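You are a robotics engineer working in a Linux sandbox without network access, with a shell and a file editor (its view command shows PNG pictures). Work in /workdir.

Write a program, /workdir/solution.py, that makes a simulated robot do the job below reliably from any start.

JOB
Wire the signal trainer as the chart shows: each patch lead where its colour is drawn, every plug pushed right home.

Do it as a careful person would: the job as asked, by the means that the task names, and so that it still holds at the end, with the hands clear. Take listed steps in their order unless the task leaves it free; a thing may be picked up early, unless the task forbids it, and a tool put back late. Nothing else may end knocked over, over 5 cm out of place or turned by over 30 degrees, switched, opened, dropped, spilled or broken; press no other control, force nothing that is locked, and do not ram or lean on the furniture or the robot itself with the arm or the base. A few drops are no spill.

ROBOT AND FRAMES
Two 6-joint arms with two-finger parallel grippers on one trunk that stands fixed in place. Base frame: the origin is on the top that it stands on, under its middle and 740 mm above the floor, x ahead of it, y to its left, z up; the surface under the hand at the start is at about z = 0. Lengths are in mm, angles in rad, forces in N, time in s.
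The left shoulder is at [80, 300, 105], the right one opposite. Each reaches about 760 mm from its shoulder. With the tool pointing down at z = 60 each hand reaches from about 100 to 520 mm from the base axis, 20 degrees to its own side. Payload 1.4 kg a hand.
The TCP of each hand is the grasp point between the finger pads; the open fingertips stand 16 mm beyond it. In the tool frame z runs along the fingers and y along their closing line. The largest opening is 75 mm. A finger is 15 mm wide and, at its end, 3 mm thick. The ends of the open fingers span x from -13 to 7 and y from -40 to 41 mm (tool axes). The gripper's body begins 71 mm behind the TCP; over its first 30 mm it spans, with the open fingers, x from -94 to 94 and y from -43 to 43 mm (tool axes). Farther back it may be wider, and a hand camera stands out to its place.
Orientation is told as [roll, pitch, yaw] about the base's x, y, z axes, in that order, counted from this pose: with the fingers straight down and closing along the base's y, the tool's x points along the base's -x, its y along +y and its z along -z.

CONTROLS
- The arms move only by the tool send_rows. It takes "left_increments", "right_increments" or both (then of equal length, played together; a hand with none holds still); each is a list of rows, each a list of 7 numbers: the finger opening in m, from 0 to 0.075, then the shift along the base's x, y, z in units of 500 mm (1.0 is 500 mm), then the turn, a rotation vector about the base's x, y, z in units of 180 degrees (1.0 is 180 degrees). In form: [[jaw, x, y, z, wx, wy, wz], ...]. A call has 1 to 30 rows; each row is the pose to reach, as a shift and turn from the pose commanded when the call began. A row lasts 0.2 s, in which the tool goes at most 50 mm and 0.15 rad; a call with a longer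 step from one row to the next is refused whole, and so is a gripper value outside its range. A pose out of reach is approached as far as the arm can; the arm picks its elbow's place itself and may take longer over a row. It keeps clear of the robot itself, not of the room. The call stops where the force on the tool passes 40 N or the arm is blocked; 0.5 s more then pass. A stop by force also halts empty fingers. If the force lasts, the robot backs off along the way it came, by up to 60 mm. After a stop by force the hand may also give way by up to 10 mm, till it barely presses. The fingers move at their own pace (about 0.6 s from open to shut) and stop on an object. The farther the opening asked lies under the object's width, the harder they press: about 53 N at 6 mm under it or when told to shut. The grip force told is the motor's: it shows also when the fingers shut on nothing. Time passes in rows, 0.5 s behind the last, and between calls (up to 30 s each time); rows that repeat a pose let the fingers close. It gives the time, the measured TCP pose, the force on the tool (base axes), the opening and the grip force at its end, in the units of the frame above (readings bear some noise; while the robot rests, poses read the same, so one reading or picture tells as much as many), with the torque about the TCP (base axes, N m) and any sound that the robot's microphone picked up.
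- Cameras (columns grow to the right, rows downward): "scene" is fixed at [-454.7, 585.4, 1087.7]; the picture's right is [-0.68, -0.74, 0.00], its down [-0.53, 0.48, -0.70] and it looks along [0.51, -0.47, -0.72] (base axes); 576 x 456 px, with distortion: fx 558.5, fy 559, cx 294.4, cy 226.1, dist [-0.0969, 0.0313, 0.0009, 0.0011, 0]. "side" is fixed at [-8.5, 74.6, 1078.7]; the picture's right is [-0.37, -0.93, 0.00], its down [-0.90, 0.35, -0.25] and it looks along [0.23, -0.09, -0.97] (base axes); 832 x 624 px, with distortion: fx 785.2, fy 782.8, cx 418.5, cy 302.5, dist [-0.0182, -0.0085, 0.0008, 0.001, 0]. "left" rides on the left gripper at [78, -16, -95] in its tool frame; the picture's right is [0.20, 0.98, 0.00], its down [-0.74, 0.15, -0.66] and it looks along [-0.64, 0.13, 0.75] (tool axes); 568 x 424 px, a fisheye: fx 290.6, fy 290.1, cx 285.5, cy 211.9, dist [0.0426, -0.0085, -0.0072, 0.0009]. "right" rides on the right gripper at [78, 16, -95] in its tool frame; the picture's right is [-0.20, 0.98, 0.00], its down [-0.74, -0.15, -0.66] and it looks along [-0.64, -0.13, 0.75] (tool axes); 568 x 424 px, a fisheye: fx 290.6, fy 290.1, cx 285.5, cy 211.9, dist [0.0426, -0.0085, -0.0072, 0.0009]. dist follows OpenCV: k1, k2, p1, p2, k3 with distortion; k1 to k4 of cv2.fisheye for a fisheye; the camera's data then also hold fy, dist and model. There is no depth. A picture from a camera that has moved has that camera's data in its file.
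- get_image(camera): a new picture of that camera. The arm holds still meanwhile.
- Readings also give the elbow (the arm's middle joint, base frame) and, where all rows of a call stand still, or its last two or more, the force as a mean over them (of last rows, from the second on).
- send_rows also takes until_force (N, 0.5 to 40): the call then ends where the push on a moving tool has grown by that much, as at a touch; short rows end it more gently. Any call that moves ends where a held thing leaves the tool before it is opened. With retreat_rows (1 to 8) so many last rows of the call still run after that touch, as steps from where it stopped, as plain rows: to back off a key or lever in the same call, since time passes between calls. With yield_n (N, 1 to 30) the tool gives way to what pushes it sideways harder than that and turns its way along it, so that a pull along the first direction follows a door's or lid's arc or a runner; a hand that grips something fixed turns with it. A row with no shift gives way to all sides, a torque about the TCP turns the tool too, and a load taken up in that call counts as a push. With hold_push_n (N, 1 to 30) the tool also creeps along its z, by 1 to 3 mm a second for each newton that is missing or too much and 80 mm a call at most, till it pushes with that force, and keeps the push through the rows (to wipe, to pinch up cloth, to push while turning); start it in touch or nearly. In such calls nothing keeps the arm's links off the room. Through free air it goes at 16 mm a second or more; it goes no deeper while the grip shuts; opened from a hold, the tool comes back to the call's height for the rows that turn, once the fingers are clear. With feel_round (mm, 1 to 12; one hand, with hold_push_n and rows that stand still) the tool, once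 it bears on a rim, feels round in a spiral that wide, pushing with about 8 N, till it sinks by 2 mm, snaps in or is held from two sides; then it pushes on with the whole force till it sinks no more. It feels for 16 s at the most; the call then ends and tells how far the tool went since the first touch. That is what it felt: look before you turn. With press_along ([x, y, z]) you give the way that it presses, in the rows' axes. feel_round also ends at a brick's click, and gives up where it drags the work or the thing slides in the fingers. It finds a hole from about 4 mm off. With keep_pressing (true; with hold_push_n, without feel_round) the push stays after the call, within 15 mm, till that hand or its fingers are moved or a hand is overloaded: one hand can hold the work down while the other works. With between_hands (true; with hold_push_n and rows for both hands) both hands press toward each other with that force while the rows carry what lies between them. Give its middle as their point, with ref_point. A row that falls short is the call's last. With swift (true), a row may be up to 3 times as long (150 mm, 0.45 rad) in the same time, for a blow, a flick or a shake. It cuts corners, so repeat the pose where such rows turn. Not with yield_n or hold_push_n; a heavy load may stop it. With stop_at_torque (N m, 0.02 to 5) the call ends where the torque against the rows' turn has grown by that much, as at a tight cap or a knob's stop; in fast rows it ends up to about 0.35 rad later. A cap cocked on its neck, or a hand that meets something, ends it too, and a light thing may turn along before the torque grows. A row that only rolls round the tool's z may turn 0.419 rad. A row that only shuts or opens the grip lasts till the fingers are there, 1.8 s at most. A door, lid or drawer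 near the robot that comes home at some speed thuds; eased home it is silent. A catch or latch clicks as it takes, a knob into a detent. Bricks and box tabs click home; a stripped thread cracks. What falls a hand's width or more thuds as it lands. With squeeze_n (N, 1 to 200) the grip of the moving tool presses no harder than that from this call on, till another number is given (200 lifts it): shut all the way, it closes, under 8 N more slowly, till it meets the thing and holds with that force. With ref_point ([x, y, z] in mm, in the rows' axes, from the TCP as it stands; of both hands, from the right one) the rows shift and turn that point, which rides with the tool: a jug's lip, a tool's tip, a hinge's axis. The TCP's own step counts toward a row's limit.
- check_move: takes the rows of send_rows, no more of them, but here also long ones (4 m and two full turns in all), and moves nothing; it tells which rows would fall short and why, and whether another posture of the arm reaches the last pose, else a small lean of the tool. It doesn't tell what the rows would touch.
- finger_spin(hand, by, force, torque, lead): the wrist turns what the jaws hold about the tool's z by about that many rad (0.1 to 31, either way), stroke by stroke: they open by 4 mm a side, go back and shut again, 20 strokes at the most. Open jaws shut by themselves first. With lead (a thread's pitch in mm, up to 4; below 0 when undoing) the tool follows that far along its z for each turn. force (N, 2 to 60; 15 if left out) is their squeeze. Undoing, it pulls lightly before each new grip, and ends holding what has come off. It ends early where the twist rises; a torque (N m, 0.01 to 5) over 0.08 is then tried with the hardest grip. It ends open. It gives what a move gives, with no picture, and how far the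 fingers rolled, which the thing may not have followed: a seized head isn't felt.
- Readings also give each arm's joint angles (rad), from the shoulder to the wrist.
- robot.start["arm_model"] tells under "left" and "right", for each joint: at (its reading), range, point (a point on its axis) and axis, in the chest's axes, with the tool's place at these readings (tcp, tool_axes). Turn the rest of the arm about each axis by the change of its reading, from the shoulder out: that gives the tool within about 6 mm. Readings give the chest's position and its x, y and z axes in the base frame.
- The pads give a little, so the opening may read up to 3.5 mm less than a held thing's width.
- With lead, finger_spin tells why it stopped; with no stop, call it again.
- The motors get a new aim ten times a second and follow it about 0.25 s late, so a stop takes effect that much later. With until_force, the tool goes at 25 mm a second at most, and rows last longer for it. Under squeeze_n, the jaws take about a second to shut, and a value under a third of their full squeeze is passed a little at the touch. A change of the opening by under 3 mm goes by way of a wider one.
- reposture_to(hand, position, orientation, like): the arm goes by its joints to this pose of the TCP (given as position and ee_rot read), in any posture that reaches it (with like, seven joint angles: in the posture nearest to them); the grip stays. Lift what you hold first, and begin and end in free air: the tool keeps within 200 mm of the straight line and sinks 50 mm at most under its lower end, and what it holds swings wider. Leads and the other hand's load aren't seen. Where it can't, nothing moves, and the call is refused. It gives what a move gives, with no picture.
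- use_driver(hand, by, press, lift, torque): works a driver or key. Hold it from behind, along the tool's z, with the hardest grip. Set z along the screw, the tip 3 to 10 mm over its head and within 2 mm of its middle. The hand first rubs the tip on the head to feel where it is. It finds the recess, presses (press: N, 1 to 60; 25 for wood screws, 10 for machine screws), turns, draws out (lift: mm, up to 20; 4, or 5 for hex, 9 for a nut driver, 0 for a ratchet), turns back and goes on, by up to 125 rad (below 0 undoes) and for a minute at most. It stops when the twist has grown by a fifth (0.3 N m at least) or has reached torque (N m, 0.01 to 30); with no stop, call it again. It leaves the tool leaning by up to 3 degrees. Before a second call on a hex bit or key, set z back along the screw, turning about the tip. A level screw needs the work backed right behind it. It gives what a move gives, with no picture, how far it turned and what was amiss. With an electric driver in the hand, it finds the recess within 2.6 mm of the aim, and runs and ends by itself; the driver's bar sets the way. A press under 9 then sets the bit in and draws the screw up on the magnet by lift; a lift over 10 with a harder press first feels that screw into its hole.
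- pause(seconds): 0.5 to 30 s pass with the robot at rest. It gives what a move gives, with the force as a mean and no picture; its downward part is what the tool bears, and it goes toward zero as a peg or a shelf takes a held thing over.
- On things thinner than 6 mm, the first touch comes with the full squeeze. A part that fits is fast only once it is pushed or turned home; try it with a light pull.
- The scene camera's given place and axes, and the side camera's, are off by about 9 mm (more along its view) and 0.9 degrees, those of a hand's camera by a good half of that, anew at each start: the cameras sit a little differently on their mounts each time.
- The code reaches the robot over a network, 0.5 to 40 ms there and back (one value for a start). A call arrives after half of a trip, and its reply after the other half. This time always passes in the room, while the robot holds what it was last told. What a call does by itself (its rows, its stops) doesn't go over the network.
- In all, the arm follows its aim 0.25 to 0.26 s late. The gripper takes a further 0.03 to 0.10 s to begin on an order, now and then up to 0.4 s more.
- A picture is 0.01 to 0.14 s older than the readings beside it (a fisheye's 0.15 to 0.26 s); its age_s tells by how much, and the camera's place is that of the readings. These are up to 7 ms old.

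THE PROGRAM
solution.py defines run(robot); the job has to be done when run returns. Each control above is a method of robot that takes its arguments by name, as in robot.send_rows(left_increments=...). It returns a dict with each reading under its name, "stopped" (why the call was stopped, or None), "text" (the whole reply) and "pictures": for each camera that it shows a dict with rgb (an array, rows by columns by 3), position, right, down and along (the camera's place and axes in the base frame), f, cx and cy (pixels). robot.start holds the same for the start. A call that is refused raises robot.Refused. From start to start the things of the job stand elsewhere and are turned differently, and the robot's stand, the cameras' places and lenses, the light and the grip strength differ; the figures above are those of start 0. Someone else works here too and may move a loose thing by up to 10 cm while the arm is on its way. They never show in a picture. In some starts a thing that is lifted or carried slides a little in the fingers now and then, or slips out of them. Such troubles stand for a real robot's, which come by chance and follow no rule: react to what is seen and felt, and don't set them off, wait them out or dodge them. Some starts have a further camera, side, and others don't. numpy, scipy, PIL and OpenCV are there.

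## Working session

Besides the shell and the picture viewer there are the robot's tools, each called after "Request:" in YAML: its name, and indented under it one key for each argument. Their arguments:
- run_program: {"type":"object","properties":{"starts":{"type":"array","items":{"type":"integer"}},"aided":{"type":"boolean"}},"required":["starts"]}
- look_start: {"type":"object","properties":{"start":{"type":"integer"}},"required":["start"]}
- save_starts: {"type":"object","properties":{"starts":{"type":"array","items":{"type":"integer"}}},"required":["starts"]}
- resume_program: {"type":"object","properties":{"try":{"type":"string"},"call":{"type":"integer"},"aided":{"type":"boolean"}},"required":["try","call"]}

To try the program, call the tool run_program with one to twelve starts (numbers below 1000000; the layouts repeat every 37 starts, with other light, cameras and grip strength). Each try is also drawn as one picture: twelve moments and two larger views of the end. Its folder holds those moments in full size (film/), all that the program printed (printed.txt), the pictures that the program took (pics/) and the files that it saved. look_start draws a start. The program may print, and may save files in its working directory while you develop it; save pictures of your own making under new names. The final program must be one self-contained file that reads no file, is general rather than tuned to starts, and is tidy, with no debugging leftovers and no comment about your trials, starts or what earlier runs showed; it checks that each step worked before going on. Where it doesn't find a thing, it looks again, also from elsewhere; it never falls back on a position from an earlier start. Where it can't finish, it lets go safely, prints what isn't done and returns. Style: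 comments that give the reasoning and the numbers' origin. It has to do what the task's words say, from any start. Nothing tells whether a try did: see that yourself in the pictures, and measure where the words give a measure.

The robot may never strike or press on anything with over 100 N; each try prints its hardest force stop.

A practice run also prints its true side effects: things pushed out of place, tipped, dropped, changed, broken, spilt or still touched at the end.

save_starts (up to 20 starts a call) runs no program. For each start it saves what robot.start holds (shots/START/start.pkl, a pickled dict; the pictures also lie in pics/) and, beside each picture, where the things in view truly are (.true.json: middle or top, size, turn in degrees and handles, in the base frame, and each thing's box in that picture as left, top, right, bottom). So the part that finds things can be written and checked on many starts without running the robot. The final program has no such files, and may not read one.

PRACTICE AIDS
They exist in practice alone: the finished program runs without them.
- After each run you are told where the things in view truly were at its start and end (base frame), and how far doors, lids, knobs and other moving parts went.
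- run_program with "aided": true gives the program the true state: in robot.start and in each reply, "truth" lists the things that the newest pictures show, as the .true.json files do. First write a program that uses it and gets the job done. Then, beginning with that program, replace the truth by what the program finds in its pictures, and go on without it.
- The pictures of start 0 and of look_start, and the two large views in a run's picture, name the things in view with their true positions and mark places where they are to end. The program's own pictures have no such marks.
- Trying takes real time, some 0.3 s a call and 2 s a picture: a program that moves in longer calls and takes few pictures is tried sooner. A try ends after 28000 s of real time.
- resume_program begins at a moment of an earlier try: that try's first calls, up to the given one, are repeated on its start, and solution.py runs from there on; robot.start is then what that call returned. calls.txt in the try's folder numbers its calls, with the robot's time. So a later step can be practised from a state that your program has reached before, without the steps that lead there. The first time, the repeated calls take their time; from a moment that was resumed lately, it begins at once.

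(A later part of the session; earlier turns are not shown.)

```bash
cd /workdir && wc -l src/*.py && cat src/a_geom.py src/b_arm.py
```

```text
   220 src/a_geom.py
   163 src/b_arm.py
   161 src/c_panel.py
   208 src/d_plug.py
   375 src/e_bench.py
    85 src/f_chart.py
   205 src/g_setup.py
   572 src/h_job.py
  1989 total
import collections
import contextlib
import copy

import cv2
import numpy as np
from scipy import ndimage
from scipy.optimize import least_squares
from scipy.spatial.transform import Rotation

UP = np.array([0., 0., 1.])
DOWN = np.diag([-1., 1., -1.])      # tool axes at roll = pitch = yaw = 0
DEG = np.pi / 180


# ---------------------------------------------------------------- geometry

def turn(axis, angle):
    """Rotation matrices about base axis 0, 1 or 2, for any array of angles."""
    angle = np.asarray(angle, float)
    i, j = (axis + 1) % 3, (axis + 2) % 3
    R = np.zeros(angle.shape + (3, 3))
    R[..., axis, axis] = 1
    R[..., i, i] = R[..., j, j] = np.cos(angle)
    R[..., j, i] = np.sin(angle)
    R[..., i, j] = -np.sin(angle)
    return R


def exp_rot(v):
    return Rotation.from_rotvec(v).as_matrix()


def log_rot(R):
    return Rotation.from_matrix(R).as_rotvec()


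def inv(R):
    return np.swapaxes(R, -1, -2)


def apply(R, v):
    return (R @ np.asarray(v, float)[..., None])[..., 0]


def vec(*parts):
    return np.stack(np.broadcast_arrays(*parts), -1).astype(float)


def norm(v):
    return np.linalg.norm(v, axis=-1)


def unit(v):
    return v / (norm(v)[..., None] + 1e-12)


def heading(angle):
    return vec(np.cos(angle), np.sin(angle), 0)


def bearing(v):
    return np.arctan2(v[..., 1], v[..., 0])


def wrap(angle):
    return (angle + np.pi) % (2 * np.pi) - np.pi


def combos(*axes):
    """Every combination of the given values, as one flat array for each axis."""
    return [a.ravel() for a in np.meshgrid(*axes, indexing='ij')]


def tool_axes(side, tilt):
    """Tool with its camera side toward the bearing `side`; tilt > 0 lifts that side."""
    return turn(2, np.asarray(side) + np.pi) @ turn(1, tilt) @ DOWN


class Kinematics:
    """Closed-form model of an arm: a yaw joint, three parallel pitch joints, two wrist joints."""
    USED = [0, 1, 3, 4, 5, 6]           # the third of the seven listed joints is fixed

    def __init__(self, start, hand):
        model, chest = start['arm_model'][hand], np.array(start['chest position'])
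        at, self.range, points, axes = (np.array(model[k], float)[self.USED]
                                        for k in ('at', 'range', 'point', 'axis'))
        self.range[0] = np.sort(self.range[0] * np.sign(axes[0, 2]))    # the left yaw reads mirrored
        # Turn the model to the posture with the upper arm upright and the tool straight down.
        chain = np.vstack([points, model['tcp']]) + chest
        change = np.array([0, 0, 1, 1, 1, 0]) * np.pi / 2 - at
        for i in range(5, -1, -1):
            chain[i + 1:] = (chain[i + 1:] - chain[i]) @ exp_rot(unit(axes[i]) * change[i]).T + chain[i]
        self.base = chain[0] * [1, 1, 0]
        wrist = vec(chain[5, 0], self.base[1], chain[4, 2])
        self.wrist = DOWN @ (wrist - chain[6])
        # Links in the arm's plane, as complex numbers (outward + i * up).
        self.links = np.diff(np.vstack([self.base, chain[1:4], wrist]) @ [1, 0, 1j])

    def plane(self, q):
        pitch = np.cumsum(q[..., :4] * [0, 1, 1, 1], -1) - np.array([0, 0, .5, 1]) * np.pi
        return np.cumsum(self.links * np.exp(-1j * pitch), -1), pitch[..., 3]

    def joints(self, q):
        """Places of shoulder, elbow, wrist pitch joint and wrist centre."""
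        c = self.plane(q)[0]
        return self.base + c.real[..., None] * heading(q[..., :1]) + c.imag[..., None] * UP

    def forward(self, q):
        R = (turn(2, q[..., 0]) @ turn(1, self.plane(q)[1]) @ turn(0, np.pi / 2 - q[..., 4])
             @ turn(2, -q[..., 5]) @ DOWN)
        return self.joints(q)[..., 3, :] - R @ self.wrist, R

    def inverse(self, p, R):
        w = p + R @ self.wrist - self.base
        yaw = bearing(w)
        M = turn(2, -yaw) @ R @ DOWN
        pitch = np.arctan2(M[..., 0, 2], M[..., 2, 2])
        shoulder, upper, fore, last = self.links
        c = np.hypot(w[..., 0], w[..., 1]) + 1j * w[..., 2] - shoulder - last * np.exp(-1j * pitch)
        bend = np.arccos(np.clip((abs(c) ** 2 - abs(upper) ** 2 - abs(fore) ** 2)
                                 / (2 * abs(upper * fore)), -1, 1))
        lean = np.angle((abs(upper) + abs(fore) * np.exp(-1j * bend)) * upper / c)
        elbow = bend + np.angle(fore / upper) + np.pi / 2
        return vec(yaw, lean, elbow, pitch + np.pi - lean - elbow,
                   np.pi / 2 + np.arcsin(np.clip(M[..., 1, 2], -1, 1)),
                   -np.arctan2(M[..., 1, 0], M[..., 1, 1]))

    def margin(self, q):
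        """Distance (rad) to the nearest joint limit; a nearly stretched arm counts as one."""
        room = np.minimum(q - self.range[:, 0], self.range[:, 1] - q).min(-1)
        return np.minimum(room, q[..., 2] - .6)

    def jacobian(self, q, point):
        """Motion (m/rad) of a point of the tool for each joint."""
        p, R = self.forward(q + 1e-4 * np.eye(7, 6))
        moved = p + R @ point
        return (moved[:6] - moved[6]).T * 10

    def gravity(self, q):
        """Rough weight torques (N m), from lumped masses (kg) along a light arm."""
        def energy(q):
            z = self.plane(q)[0].imag
            p, R = self.forward(q)
            return (z @ [.75, 1.25, .95, .4] + .7 * (p + R @ [-40, 0, -110])[..., 2]) * 9.81e-3
        e = energy(q[..., None, :] + 1e-4 * np.eye(7, 6))
        return (e[..., 6:] - e[..., :6]) / 1e-4


class View:
    """A picture with its lens and its place; the columns of R are right, down and along."""

    def __init__(self, picture, t=None, R=None):
        self.picture, self.rgb = picture, picture['rgb']
        self.t = np.array(picture['position'], float) if t is None else t
        self.R = R if R is not None else Rotation.from_matrix(
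            np.array([picture[k] for k in ('right', 'down', 'along')]).T).as_matrix()
        self.focal = np.array([picture['f'], picture.get('fy', picture['f'])])
        self.centre = np.array([picture['cx'], picture['cy']])
        self.dist = np.array(picture.get('dist', np.zeros(5)), float)
        self.fisheye = picture.get('model') == 'fisheye'

    def at(self, t, R):
        view = copy.copy(self)
        view.t, view.R = t, R
        return view

    def within(self, t, R):
        """The same view, told in the frame that stands at (t, R)."""
        return self.at(R.T @ (self.t - t), R.T @ self.R)

    def lens(self, c):
        """Pixels of points in camera axes; points far outside the lens's field land off the picture."""
        x, y, z = c[..., 0], c[..., 1], c[..., 2]
        r = np.hypot(x, y) + 1e-9
        angle = np.arctan2(r, z)
        if self.fisheye:
            gain = angle * np.polyval(np.r_[self.dist[3::-1], 1], angle * angle) / r
            flat = np.where((angle < 1.25)[..., None], c[..., :2] * gain[..., None], 9)
        else:
            k1, k2, p1, p2, k3 = self.dist
            x, y = x / np.maximum(z, 1), y / np.maximum(z, 1)
            r2 = x * x + y * y
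            gain = 1 + r2 * (k1 + r2 * (k2 + r2 * k3))
            flat = np.where((angle < .85)[..., None],
                            vec(x * gain + 2 * p1 * x * y + p2 * (r2 + 2 * x * x),
                                y * gain + 2 * p2 * x * y + p1 * (r2 + 2 * y * y)), 9)
        return flat * self.focal + self.centre

    def project(self, points):
        return self.lens((points - self.t) @ self.R)

    def ray(self, uv):
        flat = (np.asarray(uv, float) - self.centre) / self.focal
        if self.fisheye:
            angle = r = norm(flat)
            for _ in range(8):
                angle = r / np.polyval(np.r_[self.dist[3::-1], 1], np.minimum(angle, 1.25) ** 2)
            c = np.concatenate([unit(flat) * np.sin(angle)[..., None], np.cos(angle)[..., None]], -1)
        else:
            flat = cv2.undistortPoints(flat.reshape(-1, 1, 2), np.eye(3), self.dist).reshape(flat.shape)
            c = unit(vec(flat[..., 0], flat[..., 1], 1))
        return c @ self.R.T

    def on_plane(self, uv, z):
        ray = self.ray(uv)
        return self.t + ray * (z - self.t[2]) / ray[..., 2:]


def sample(image, uv):
    """Bilinear values of an image at any array of pixels; 0 outside."""
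    flat = uv.reshape(-1, 2).astype(np.float32)
    n = len(flat)
    flat = np.pad(flat, ((0, -n % 1024), (0, 0))).reshape(-1, 1024, 2)
    values = cv2.remap(image, flat, None, cv2.INTER_LINEAR)
    return values.reshape((-1,) + image.shape[2:])[:n].reshape(uv.shape[:-1] + image.shape[2:])


def grid(x0, x1, y0, y1, step, z=0.):
    return vec(np.arange(x0, x1, step)[:, None], np.arange(y0, y1, step), z)


# ---------------------------------------------------------------- one arm

STIFFNESS = np.array([80., 80., 80., 10., 10., 10.])        # of the joint servos, N m/rad
PLAY = np.array([9., 15., 15., 14., 14., 12.]) * 1e-3       # friction torque over stiffness, rad
# What is calibrated, as (usual value, spread): joint zeros (rad), sag under weight (rad/N m),
# backlash of the gears (rad), the camera's shift (mm) and turn (rad) on its mount, and the
# lean of the arm's base (rad).
USUAL, SPREAD = np.array(
    [(0, .015), (0, .01), (0, .01), (0, .035), (0, .035), (0, .035)]
    + [(0, 1e-9), (.0005, .001), (.0005, .001), (.004, .004), (0, .003), (0, 1e-9)]
    + [(.0025, .002), (.0005, .001), (.0005, .001), (.0005, .001), (.001, .002), (.001, .002)]
    + [(0, 5)] * 3 + [(0, .007)] * 3 + [(0, .006)] * 2).T


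class Arm:
    """Moves one arm in calibrated coordinates.

    A joint stays put until its aim is PLAY ahead of it, so every aim is given that lead in
    the direction in which the joint has to go. `lag` is the aim's present lead.
    """

    def __init__(self, robot, hand):
        self.robot, self.hand = robot, hand
        self.kin = Kinematics(robot.start, hand)
        self.errors = USUAL.copy()
        self.lag = np.zeros(6)
        self.jaw = robot.start[hand + '_width']
        self.white = np.ones(3)
        self.held = self.tether = None  # the grip on the plug in hand, and its cable
        self.sounds = ''
        self.mount = View(robot.start['pictures'][hand]).within(*self.read_pose(robot.start))
        self.note(robot.start)

    def read_pose(self, reply):
        return (np.array(reply[self.hand + '_position'], float),
                Rotation.from_euler('xyz', reply[self.hand + '_ee_rot']).as_matrix() @ DOWN)

    def note(self, reply):
        self.reply = reply
        self.sounds += str(reply.get('heard') or '')
        self.q = self.kin.inverse(*self.read_pose(reply))
        self.width = reply[self.hand + '_width']
        self.force = np.array(reply[self.hand + '_force'])
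        self.squeeze = reply[self.hand + '_finger_force']

    def bend(self, q, lag=0., errors=None):
        """True joint angles less the motors' angles."""
        errors = self.errors if errors is None else errors
        return errors[:6] + errors[6:12] * self.kin.gravity(q) - errors[12:18] * np.clip(lag / PLAY, -1, 1)

    def place(self, q, lag=0., errors=None):
        """Where the tool truly is at the motor angles q."""
        errors = self.errors if errors is None else errors
        p, R = self.kin.forward(q + self.bend(q, lag, errors))
        lean = exp_rot(np.r_[errors[24:], 0])
        return (p - self.kin.base) @ lean.T + self.kin.base, lean @ R

    @property
    def pose(self):
        return self.place(self.q, self.lag)

    def solve(self, p, R, lag=0.):
        lean = exp_rot(np.r_[self.errors[24:], 0])
        q = self.kin.inverse((p - self.kin.base) @ lean + self.kin.base, lean.T @ R)
        return q - self.bend(q - self.errors[:6], lag)

    def camera(self, errors=None):
        """The camera's calibrated place in the tool frame."""
        errors = self.errors if errors is None else errors
        return self.mount.t + errors[18:21], exp_rot(errors[21:24]) @ self.mount.R

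    def view(self, picture, q, lag):
        (p, R), (t, M) = self.place(q, lag), self.camera()
        view = View(picture, p + R @ t, R @ M)
        view.arm, view.q, view.lag, view.width = self, q, lag, self.width
        return view

    def look(self):
        picture = self.robot.get_image(camera=self.hand)['pictures'][self.hand]
        return self.view(picture, self.q.copy(), self.lag.copy())

    def send(self, aims, hold=1, touching=False, **options):
        """Plays joint aims as rows; returns why the call was stopped, or None."""
        before, aims = self.q, np.array([self.q + self.lag, *aims, *[aims[-1]] * hold])
        p, R = self.kin.forward(aims)
        rows = np.c_[np.full(len(aims) - 1, self.jaw / 1000), (p[1:] - p[0]) / 500,
                     log_rot(R[1:] @ R[0].T) / np.pi]
        self.note(self.robot.send_rows(**{self.hand + '_increments': rows.tolist()}, **options))
        self.lag = aims[-1] - self.q
        self.strain = np.maximum(abs(self.lag) - PLAY, 0)
        if self.tether:
            self.tether = self.tether.after(self.q[None] if self.reply['stopped'] else aims)
        if self.reply['stopped']:
            self.lag = np.zeros(6)          # a stop sets the aim to where the arm is
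        elif not touching:
            # A joint that has travelled trails by its whole play, whatever was believed before.
            last = aims[-1] - aims[-2 - hold]
            travelled = (abs(self.q - before) > .02) & (abs(last) > .004)
            self.lag = np.where(travelled, PLAY * np.sign(last), np.clip(self.lag, -PLAY, PLAY))
        return self.reply['stopped']

    def play(self, aims, step=35., hold=1, **options):
        """Sends aims in rows of at most `step` mm and 0.11 rad, in as many calls as it takes."""
        for _ in range(12):
            rows, last = [], self.q + self.lag
            for aim in aims:
                p, R = self.kin.forward(np.linspace(last, aim, 9))
                n = int(8 * max(norm(np.diff(p, axis=0)).max() / step,
                                norm(log_rot(R[1:] @ inv(R[:-1]))).max() / .11)) + 1
                rows += list(np.linspace(last, aim, n + 1)[1:])
                last = aim
            if len(rows) + hold <= 30:
                return self.send(rows, hold=hold, **options)
            if self.send(rows[:25], hold=0, **options):
                return self.reply['stopped']
            aims = rows[25:]
        return 'the arm does not follow'

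    def follow(self, path, **options):
        """Takes the joints through the given motor angles."""
        q, lag, aims = self.q, self.lag, []
        for goal in path:
            moves = abs(goal - q) > .0015
            q, lag = np.where(moves, goal, q), np.where(moves, PLAY * np.sign(goal - q), lag)
            aims.append(q + lag)
        return self.play(aims, **options)

    def straight(self, p, R=None, pitch=12.):
        """Motor angles along the straight way to a pose."""
        p0, R0 = self.pose
        w = np.zeros(3) if R is None else log_rot(R @ R0.T)
        part = np.linspace(0, 1, int(max(norm(p - p0) / pitch, norm(w) / .09)) + 2)[1:, None]
        return self.solve(p0 + part * (p - p0), exp_rot(part * w) @ R0, self.lag)

    def glide(self, p, R=None, **options):
        return self.follow(self.straight(p, R), **options)

    def pushing(self, p, R, force, point):
        """The aim at which the soft joints hold a pose while the tool's `point` exerts `force`."""
        q = self.solve(p, R)
        return q + self.kin.jacobian(q, point).T @ force / STIFFNESS

    def grip(self, opening, **options):
        self.jaw = opening
        return self.send([self.q + self.lag], hold=0, touching=True, **options)

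    def align(self, point, goal):
        """Turns the wrist until the shoulder alone can lower the tool's `point` onto `goal`.

        The large joints stick and slip by 2 to 4 mm at the tool, the wrist by less than 1 mm if it
        always comes slowly from the same side. Returns the joints' remaining changes.
        """
        wrist, used = np.array([0, 0, 0, 1, 1, 0]), [1, 3, 4]
        for attempt in range(6):
            (p, R), change = self.pose, np.zeros(6)
            change[used] = np.linalg.solve(self.kin.jacobian(self.q, point)[:, used] * 1e3, goal - p - R @ point)
            if attempt == 5 or attempt and norm(change * wrist) < .003:
                return change
            lead = self.lag if attempt else np.where(wrist, PLAY, self.lag)
            aim = self.q + lead + change * wrist
            self.send([aim - back * wrist for back in (.06, .06, .04, .025, .018, .012, .008, .004, 0)], touching=True)
```

```bash
cd /workdir && cat src/c_panel.py
```

```text
# ---------------------------------------------------------------- the trainer's panel

# The trainer's frame stands on the table under the middle of the controller's row of sockets,
# x toward the chart, y to the left. Its sizes were measured with the calibrated hand cameras.
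TOP = 51.
CASE = np.array([[-129., -143.5, 0.], [38.5, 143.5, TOP]])
SOCKETS = np.array([[0, 122.5 - 35 * i, TOP] for i in range(8)]
                   + [[-66.9, y, TOP] for y in (114, 76, 19, -19, -76, -114)])
LABELS = ['24 V', 'IN 1', 'IN 2', 'OUT 1', 'OUT 2', 'OUT 3', 'COM 1', 'COM 2',
          'MOTOR +', 'MOTOR -', 'SENSOR +', 'SENSOR -', 'LAMP +', 'LAMP -']
KNOBS = np.array([[-100., 95.], [-100., 0.], [-100., -95.]])    # motor, sensor and lamp, 25 mm high
COLLARS = 'rggyyykkrkrkrk'
COLLAR_RADIUS = 7.1
# How a collar darkens the white panel, as a direction in log RGB.
COLLAR_TINTS = {'r': (.13, .7, .7), 'g': (.72, .36, .6), 'y': (.02, .2, .98), 'k': (.58, .58, .58)}


def collar_maps(plan, step):
    """For each collar colour, how much each spot of a plan view looks like such a socket."""
    plan = np.log(plan.astype(np.float32) + 12)
    n = int(13 / step) + 1
    x, y = np.mgrid[-n:n + 1, -n:n + 1] * step
    r, contrast = np.hypot(x, y), []
    for k in range(6):
        sector = np.cos(np.arctan2(y, x) - k * np.pi / 3) > .8
        inner, outer = sector & (r > 2.9) & (r < 6.7), sector & (r > 9.3) & (r < 12.5)
        contrast.append(cv2.filter2D(plan, -1, outer / outer.sum() - inner / inner.sum()))
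    contrast = np.array(contrast)
    all_round = np.clip(np.sort(contrast[..., 2], 0)[:3].mean(0) / .45, 0, 1)
    tint = unit(np.median(contrast, 0))
    return {k: (all_round * np.clip(1 - norm(tint - v) / .55, 0, 1)).astype(np.float32)
            for k, v in COLLAR_TINTS.items()}


def search_panel(view, area, step, yaws):
    """Best (score, x, y, yaw) of the socket pattern within area = (x0, x1, y0, y1)."""
    spots = grid(*area, step, TOP)
    maps = {k: cv2.dilate(m, np.ones((int(6 / step),) * 2))
            for k, m in collar_maps(sample(view.rgb, view.project(spots)), step).items()}
    best = (0., 0., 0., 0.)
    for yaw in yaws:
        shifts = np.round(SOCKETS @ turn(2, yaw).T / step).astype(int)
        total = sum(np.roll(maps[k], -s[:2], (0, 1)) for s, k in zip(shifts, COLLARS))
        i = np.unravel_index(cv2.blur(total, (3, 3)).argmax(), total.shape)
        best = max(best, (total[i], *spots[i][:2], yaw))
    return best


def resect(view, points, pixels, scale, shift=25., twist=.08, guess=None):
    """The view moved so that the points fall on the pixels; errors over `scale` px count less."""
    def moved(x):
        return view.at(view.t + x[:3] * shift, exp_rot(x[3:] * twist) @ view.R)

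    def misfit(x):
        e = moved(x).project(points) - pixels
        size = norm(e)[:, None] / scale + 1e-9
        return np.r_[(e * np.sqrt(np.log1p(size * size)) / size).ravel() * 2 / scale, x]
    guess = guess or view
    return moved(least_squares(misfit, np.r_[(guess.t - view.t) / shift, log_rot(guess.R @ view.R.T) / twist]).x)


def collar_centres(view, span):
    """Pixels of the collars whose rims are found within `span` mm of where `view` expects them."""
    out = heading(np.arange(32) * np.pi / 16)
    radii = COLLAR_RADIUS + np.arange(-span - 1, span + 1.01, .25)
    blue = sample(view.rgb[..., 2].astype(np.float32),
                  view.project(SOCKETS[:, None, None] + out[:, None] * radii[:, None]))
    slope = 4 * ndimage.gaussian_filter1d(np.log(blue + 40), 1.6, order=1, mode='nearest')[..., 4:-4]
    peak = slope.argmax(2)
    inner = np.clip(peak, 1, slope.shape[2] - 2)
    a, b, c = (np.take_along_axis(slope, (inner + j)[..., None], 2)[..., 0] for j in (-1, 0, 1))
    rim = radii[4:-4][inner] + .25 * np.clip(.5 * (a - c) / (a - 2 * b + c - 1e-9), -1, 1) - COLLAR_RADIUS
    model, found = out + UP, {}
    for i, seen in enumerate((peak == inner) & (b > .1)):
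        weight = seen * 1.
        for scale in (1.5, 1, .6, .4, .3):
            x = np.linalg.lstsq(np.vstack([model * weight[:, None], UP]), np.r_[rim[i] * weight, 0], rcond=None)[0]
            weight = seen / (1 + ((rim[i] - model @ x) / scale) ** 2)
        if (seen & (abs(rim[i] - model @ x) < .4)).sum() >= 20 and abs(x[2]) < .9:
            found[i] = view.project(SOCKETS[i] + x * [1, 1, 0])
    return found


def find_collars(view, reach):
    """Socket numbers and pixels, from a view (in the trainer's frame) up to `reach` mm off."""
    score, x, y, yaw = search_panel(view, (-100 - reach, 30 + reach, -150 - reach, 150 + reach), 1.,
                                    np.arange(-8, 8.1, 2) * DEG)
    if score < 2:
        return {}
    view = view.within(vec(x, y, 0), turn(2, yaw))
    spots = grid(-95, 30, -150, 150, 1., TOP)
    maps, found = collar_maps(sample(view.rgb, view.project(spots)), 1.), {}
    for i, k in enumerate(COLLARS):
        near = maps[k] * (norm(spots - SOCKETS[i]) < 12)
        if near.max() > .25:
            found[i] = view.project(spots[near > .9 * near.max()].mean(0))
    for scale, span in ((4., 3), (.7, 2)):
        if len(found) >= 4:
            view = resect(view, SOCKETS[list(found)], np.array(list(found.values())), scale)
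            found = collar_centres(view, span)
    return {i: uv for i, uv in found.items() if norm(view.project(SOCKETS[i]) - uv) < 1.}


class Print:
    """The panel's lettering as the cameras saw it while bare: a landmark once plugs hide the collars."""
    STEP, HALF = .5, 18                 # mm per pixel; pixels from a patch's middle to its edge

    def __init__(self, views):
        self.spots = grid(CASE[0, 0] - 15, CASE[1, 0] + 15, CASE[0, 1] - 15, CASE[1, 1] + 15, self.STEP, TOP)
        self.ink = np.ma.median(np.ma.stack([self.plan(view) for view in views]), 0).filled(0).astype(np.float32)
        flat = ((norm(self.spots[..., None, :2] - KNOBS).min(-1) > 24)
                & (box_distance(self.spots * [1, 1, .5], *CASE) < -9))
        corners = cv2.goodFeaturesToTrack(self.ink, 110, .02, 15, mask=flat.astype(np.uint8), blockSize=15)
        self.marks = corners[:, 0, ::-1].astype(int)

    def plan(self, view, spots=None):
        uv = view.project(self.spots if spots is None else spots)
        shade = np.log(sample(view.rgb.min(-1).astype(np.float32), uv) + 25)
        seen = (sample(view.sight, uv) > .9).astype(np.float32)
        return np.ma.array(smooth(shade, .8) - smooth(shade * seen, 10) / (smooth(seen, 10) + 1e-6), mask=seen == 0)

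    def matches(self, view, reach):
        """Points of the print, and the pixels at which they show within `reach` mm of the expected."""
        plan, points, pixels = self.plan(view).filled(0).astype(np.float32), [], []
        a, b = self.HALF, self.HALF + int(reach / self.STEP)
        for i, j in self.marks:
            window = plan[i - b:i + b + 1, j - b:j + b + 1]
            score = cv2.matchTemplate(window, self.ink[i - a:i + a + 1, j - a:j + a + 1], cv2.TM_CCOEFF_NORMED)
            u, v = np.unravel_index(score.argmax(), score.shape)
            if score[u, v] > .75 and 0 < min(u, v) and max(u, v) < len(score) - 1:
                low, high = score[[u - 1, u], [v, v - 1]], score[[u + 1, u], [v, v + 1]]
                peak = [u, v] + .5 * (low - high) / (low + high - 2 * score[u, v] - 1e-9)
                points.append(self.spots[i, j])
                pixels.append(view.project(self.spots[i, j] + vec(*(peak - b + a) * self.STEP, 0)))
        return np.array(points), np.array(pixels)

    def search(self, view, reach=120):
        """The view moved over the panel, by up to `reach` mm and 24 degrees, to where the print fits best."""
        def coarse(plan):
            return cv2.resize(np.clip(plan, -.4, .1).astype(np.float32), None, fx=.25, fy=.25, interpolation=cv2.INTER_AREA)
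        low, high = self.spots[0, 0] - reach, self.spots[-1, -1] + reach
        plan, ink = coarse(self.plan(view, grid(low[0], high[0], low[1], high[1], self.STEP, TOP)).filled(0)), coarse(self.ink)
        fits, step = [], 4 * self.STEP
        for yaw in np.arange(-24, 24.1, 1.5) * DEG:
            spots = grid(low[0], high[0], low[1], high[1], step) @ turn(2, yaw).T
            score = cv2.matchTemplate(sample(plan, (spots - low)[..., 1::-1] / step), ink - ink.mean(), cv2.TM_CCORR)
            fits.append((score.max(), yaw, np.unravel_index(score.argmax(), score.shape)))
        _, yaw, shift = max(fits)
        return view.within(turn(2, yaw) @ vec(*np.multiply(shift, step) - reach, 0), turn(2, yaw))

    def register(self, view):
        """A view (in the trainer's frame) moved to where it truly was, or None if too little shows."""
        moved = view
        for reach, scale in ((12, 2.), (3, .5)):
            points, pixels = self.matches(moved, reach)
            if len(points) < 6:
                return None
            moved = resect(view, points, pixels, scale, 4., .015, moved)
        return moved if (norm(moved.project(points) - pixels) < 1).sum() >= 6 else None
```

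```bash
cd /workdir && cat src/d_plug.py
```

```text
# ---------------------------------------------------------------- seeing plugs

# A plug's frame lies in the middle of its square body, x toward the pin's tip.
HALF_BODY = np.array([13., 6., 6.])
ROUNDING = 1.5
TIP = 30.
# Shares of red, green and blue under white balance, and how far from them a pixel may lie.
HUES = {'red': ((.66, .18, .16), .36), 'yellow': ((.485, .40, .115), .26),
        'blue': ((.175, .29, .535), .22), 'green': ((.215, .49, .295), .16),
        'white': ((.333, .333, .333), .055), 'black': ((.333, .333, .333), .15)}
TABLE_HUE = np.array([.30, .366, .334])


def smooth(image, sigma):
    return cv2.GaussianBlur(image, (0, 0), sigma)


def ramp(x, zero, one):
    return np.clip((x - zero) / (one - zero), 0, 1)


def colour_layers(view, colour):
    """Layers: how well a pixel fits a lead's colour, then its shade and two hue measures."""
    rgb = smooth(view.rgb.astype(np.float32), .6) / view.arm.white.astype(np.float32) + 1.5
    hue, shade = rgb / rgb.sum(-1, keepdims=True), np.log(rgb.mean(-1))
    centre, reach = HUES[colour]
    fits = ramp(norm(hue - centre), reach, .3 * reach)
    if colour in ('white', 'black'):
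        # Shade is judged against the table nearby, which evens out shadows and exposure.
        table = (norm(hue - TABLE_HUE) < .022)[::4, ::4].astype(np.float32)
        usual = (shade[::4, ::4] * table).sum() / table.sum() if table.sum() > 200 else np.percentile(shade, 85) - .5
        level = (smooth(shade[::4, ::4] * table, 5) + .02 * usual) / (smooth(table, 5) + .02)
        above = shade - cv2.resize(level, shade.shape[::-1])
        if colour == 'white':
            fits = fits * ramp(above, -.25, .2)
        else:                           # a deep shadow is as dark as the plug, but it is still green
            grey = ramp(hue[..., 1], TABLE_HUE[1], 1 / 3)
            fits = fits * ramp(above, 0, -.4) * ramp(grey - .55 * above, .6, 1.05)
    return np.dstack([fits, shade / .4, (hue[..., 1] - hue[..., 0]) / .066,
                      (hue[..., 1] - hue[..., 2]) / .1]).astype(np.float32)


class Clutter:
    """Tells for points of the table or the panel how plainly a lead covers them in all of some views."""

    def __init__(self, bench, views):
        self.bench, self.maps = bench, []
        for view in views:
            fits = np.array([colour_layers(view, colour)[..., 0] for colour in HUES]) * view.sight
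            self.maps.append((view, np.dstack([fits.max(0), fits[:4].max(0)])))     # the panel is white and black

    def __call__(self, points):
        floor = self.bench.floor(points)
        points = points * [1, 1, 0] + (floor[..., None] + 6) * UP
        covered = np.min([ramp(sample(fits, view.project(points)), .3, .7) for view, fits in self.maps], 0)
        return np.where(floor > 0, covered[..., 1], covered[..., 0])


def plug_axes(x):
    """x: middle (3), bearing of the pin, its dip, roll about it."""
    return turn(2, x[..., 3]) @ turn(1, x[..., 4]) @ turn(0, x[..., 5])


def plug_fit(view, layers, middle, axes, blur, shows=lambda points: 1.):
    """(support, length) of the outlines of plugs at many poses: support / length is 1 at best.

    The outline of the body and the sleeve behind it must part the lead's colour from other
    colours; the bare pin must differ from what lies beside it and beyond its tip. Only what
    `shows` past the fingers counts.
    """
    ray = unit(middle - view.t)[:, None]
    edges = inv(axes)
    across = np.cross(ray, edges)
    seen, across = norm(across), unit(across)
    corner = (np.sign(across @ axes) * (1 - np.eye(3)) * (HALF_BODY - ROUNDING)) @ edges + ROUNDING * across
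    which = [0] * 5 + [1, 1, 2, 2]
    along = edges[:, which] * np.array([-10, -5, 0, 5, 10, -3.3, 3.3, -3.3, 3.3])[:, None]
    axis, side = edges[:, :1], across[:, :1]
    along = np.concatenate([along, axis * np.array([-16., -19.5, -25.])[:, None]], 1)
    rim = np.concatenate([corner[:, which], side * np.array([3.7, 2.8, 1.8])[:, None]], 1)
    out = across[:, which + [0] * 3]
    depth = np.minimum(blur, np.r_[[9.] * 9, 3.7, 2.8, 1.8])[:, None]
    points = middle[:, None] + np.array([[along + s * (rim + d * out) for s in (1, -1)] for d in (-depth, blur)])
    inside, outside = sample(layers, view.project(points))[..., 0]
    weight = seen[:, which + [0] * 3] * np.r_[[5.] * 9, 3, 3, 3] * shows(points[0]) * np.ones_like(inside)
    support, length = ((inside - outside) * weight).sum((0, 2)), weight.sum((0, 2))

    onward = np.cross(side, ray)
    pin = axis * np.array([19., 22.5, 26., TIP - 1])[:, None]
    pin[:, 3:] -= onward * (blur - .6)
    beyond = axis * (TIP - 1) + onward * (blur + 1)
    points = np.concatenate([pin - .7 * side, pin + .7 * side, pin - (2.5 + blur) * side,
                             pin + (2.5 + blur) * side, beyond], 1)
    f = sample(layers, view.project(middle[:, None] + points))[..., 1:]
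    f, beyond = f[:, :16].reshape(-1, 4, 4, 3), f[:, 16]

    def differs(a, b):
        return np.tanh(norm(a - b))
    stands_out = (np.minimum(differs(f[:, :2], f[:, 2:3]), differs(f[:, :2], f[:, 3:])).mean(1)
                  * ramp(norm(f[:, :2, :, 1:]).mean(1), 2., 1.))
    ends = np.minimum(differs(beyond, f[:, 2, 3]), differs(beyond, f[:, 3, 3]))
    # Seen from behind, the body hides the pin's root, or all of it.
    clear = (np.array([19., 22.5, 26., TIP - 1]) - HALF_BODY[0]) * seen[:, :1] - 6 * (ray * axis).sum(-1)
    weight = np.array([6., 6., 6., 12.]) * ramp(clear, 0, 1.5) * shows(middle[:, None] + pin)
    return support + (stands_out * weight).sum(1) - ends * weight[:, 3], length + weight.sum(1)


def reversed_by(view, layers, middle, axis):
    """0 to 1: how much more plainly a cable runs on from the plug's tip than from its rear."""
    ray = unit(middle - view.t)
    side = unit(np.cross(ray, axis))
    angle = np.arange(-60, 61, 10)[:, None, None] * DEG
    along, across = (np.cos(a) * np.cross(side, ray) + np.sin(a) * side for a in (angle, angle + np.pi / 2))
    line = TIP * axis + along * np.array([4., 8, 12, 16])[:, None]
    on, left, right = (sample(layers, view.project(middle + np.array([line + d * across, -line - d * across])))[..., 0]
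                       for d in (0, 4, -4))
    tip, rear = (on - np.maximum(left, right)).mean(-1).max(-1)
    return np.clip(tip - rear, 0, 1)


def optimise(score, x, spread, rounds=14, size=240):
    """Cross-entropy search; score(population, blur) is asked with ever sharper outlines."""
    random = np.random.default_rng(0)
    shape = np.diag(spread)
    for blur in np.geomspace(2.5, .7, rounds):
        population = x + random.standard_normal((size, len(x))) @ shape
        best = population[np.argsort(-score(population, blur))[:size // 8]]
        cov = .7 * (best - x).T @ (best - x) / len(best) + .3 * shape.T @ shape
        x, shape = best.mean(0), np.linalg.cholesky(cov + 1e-12 * np.eye(len(x))).T
    return x


def resting_height(x):
    """Height of a plug's middle over the surface on which its body or its pin rests."""
    down = plug_axes(x)[..., 2, :]
    return np.maximum(abs(down) @ (HALF_BODY - ROUNDING) + ROUNDING, 2 - (TIP - 1) * down[..., 0])


def fit_plug(sights, x, floor, freedom):
    """Refines a plug's pose x in (view, layers) pairs; returns it and its worst fit in them.

    With `freedom` near 0 the plug lies flat at the height `floor`; at 1 its cable may have
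    tipped it up, rolled it or lifted it off.
    """
    def fits(population, blur):
        return np.array([plug_fit(v, layers, population[:, :3], plug_axes(population), blur)
                         for v, layers in sights])

    def score(population, blur):
        support, length = np.swapaxes(fits(population, blur), 0, 1)
        lifted = population[:, 2] - floor - resting_height(population)
        return ((support - .3 * length).sum(0) - 4 * np.log1p((lifted / 2) ** 2) - 3 * np.minimum(lifted + 2, 0) ** 2
                - 2 * ((population[:, 4:] / freedom / [.3, .45]) ** 2).sum(1))
    best = optimise(score, x, [2.5, 2.5, 1 + 2 * freedom, .2, .2 * freedom, .3 * freedom], rounds=16)
    support, length = fits(best[None], 1.5)[..., 0].T
    backward = np.mean([reversed_by(*sight, best[:3], plug_axes(best)[:, 0]) for sight in sights])
    return best, (support / length).min() - .35 * backward


def plug_candidates(view, layers, middles):
    """The few poses, at these middles and of any heading, that best fit a flat plug."""
    i, angle = combos(np.arange(len(middles)), np.arange(24) * np.pi / 12)
    poses = np.c_[middles[i], angle, np.zeros((len(i), 2))]
    fits = np.concatenate([np.divide(*plug_fit(view, layers, part[:, :3], plug_axes(part), 2.5))
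                           for part in np.array_split(poses, len(poses) // 4000 + 1)])
    chosen = []
    while len(chosen) < 8 and fits.max() > .25:
        chosen.append(poses[fits.argmax()])
        fits[(norm(poses[:, :3] - chosen[-1][:3]) < 14) & (np.cos(angle - chosen[-1][3]) > 0)] = 0
    return chosen


# How far a plug may stand proud of its socket (mm), and how it may be turned in it.
RISES, TWISTS = np.arange(-1, 7.1, .25), np.arange(0, 90, 5) * DEG
COLLAR_HEIGHT = 1.3
PROUD = 1.4                         # a plug that is home measures up to 1 mm, one on a cable 1.8 to 3.5


def seat_fit(view, layers, socket, colour):
    """How plainly a plug's lower edge shows over the socket's collar, for each twist and rise.

    The view is told in the trainer's frame, with the layers of all colours. Whatever its colour,
    the collar is darker than the plug, in whose shadow it lies. From 28 to 55 degrees above the
    panel, this tells the rise to 0.5 mm; other views count for nothing.
    """
    others = [layers[c][..., 0] for c in ('red', 'green', 'yellow', 'blue') if c != colour and c[0] != COLLARS[socket]]
    layers = np.dstack([layers[colour][..., :2], (1 - np.max(others, 0)) * view.sight])
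    ray = unit(SOCKETS[socket] - view.t)
    face = (TWISTS[:, None] + np.arange(4) * np.pi / 2)[:, None, :, None]
    out, along = heading(face), heading(face + np.pi / 2)
    below = unit(np.cross(along, ray))
    below *= np.sign((below * (out - UP)).sum(-1, keepdims=True))
    edge = (SOCKETS[socket] + (6 - ROUNDING) * out + np.linspace(-3.6, 3.6, 7)[:, None] * along + ROUNDING * below
            + (COLLAR_HEIGHT + ROUNDING + RISES)[:, None, None, None] * UP)
    below = below * max(.6, 1.2 * norm(SOCKETS[socket] - view.t) / view.focal[0])
    body, inside, outside = (sample(layers, view.project(p)) for p in (edge + 4 * UP, edge - below, edge + below))
    weight = ramp(-out @ unit(ray * [1, 1, 0]), .3, 1) * body[..., 0] * outside[..., 2]
    telling = ramp(abs(np.arcsin(-ray[2]) - 41 * DEG), 18 * DEG, 12 * DEG) * (norm(SOCKETS[socket] - view.t) < 280)
    return (np.tanh(np.maximum(inside - outside, 0)[..., 1]) * weight).mean(-1).sum(-1) * telling


def seat_of(fit, twist):
    """(plainness, twist, rise) of the best fit; a plug seldom turns from the twist it was left at."""
    fit = fit * (.7 + .3 * np.cos(4 * (TWISTS - twist)))[:, None]
    i, j = np.unravel_index(fit.argmax(), fit.shape)
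    return fit[i, j], TWISTS[i], RISES[j]
```

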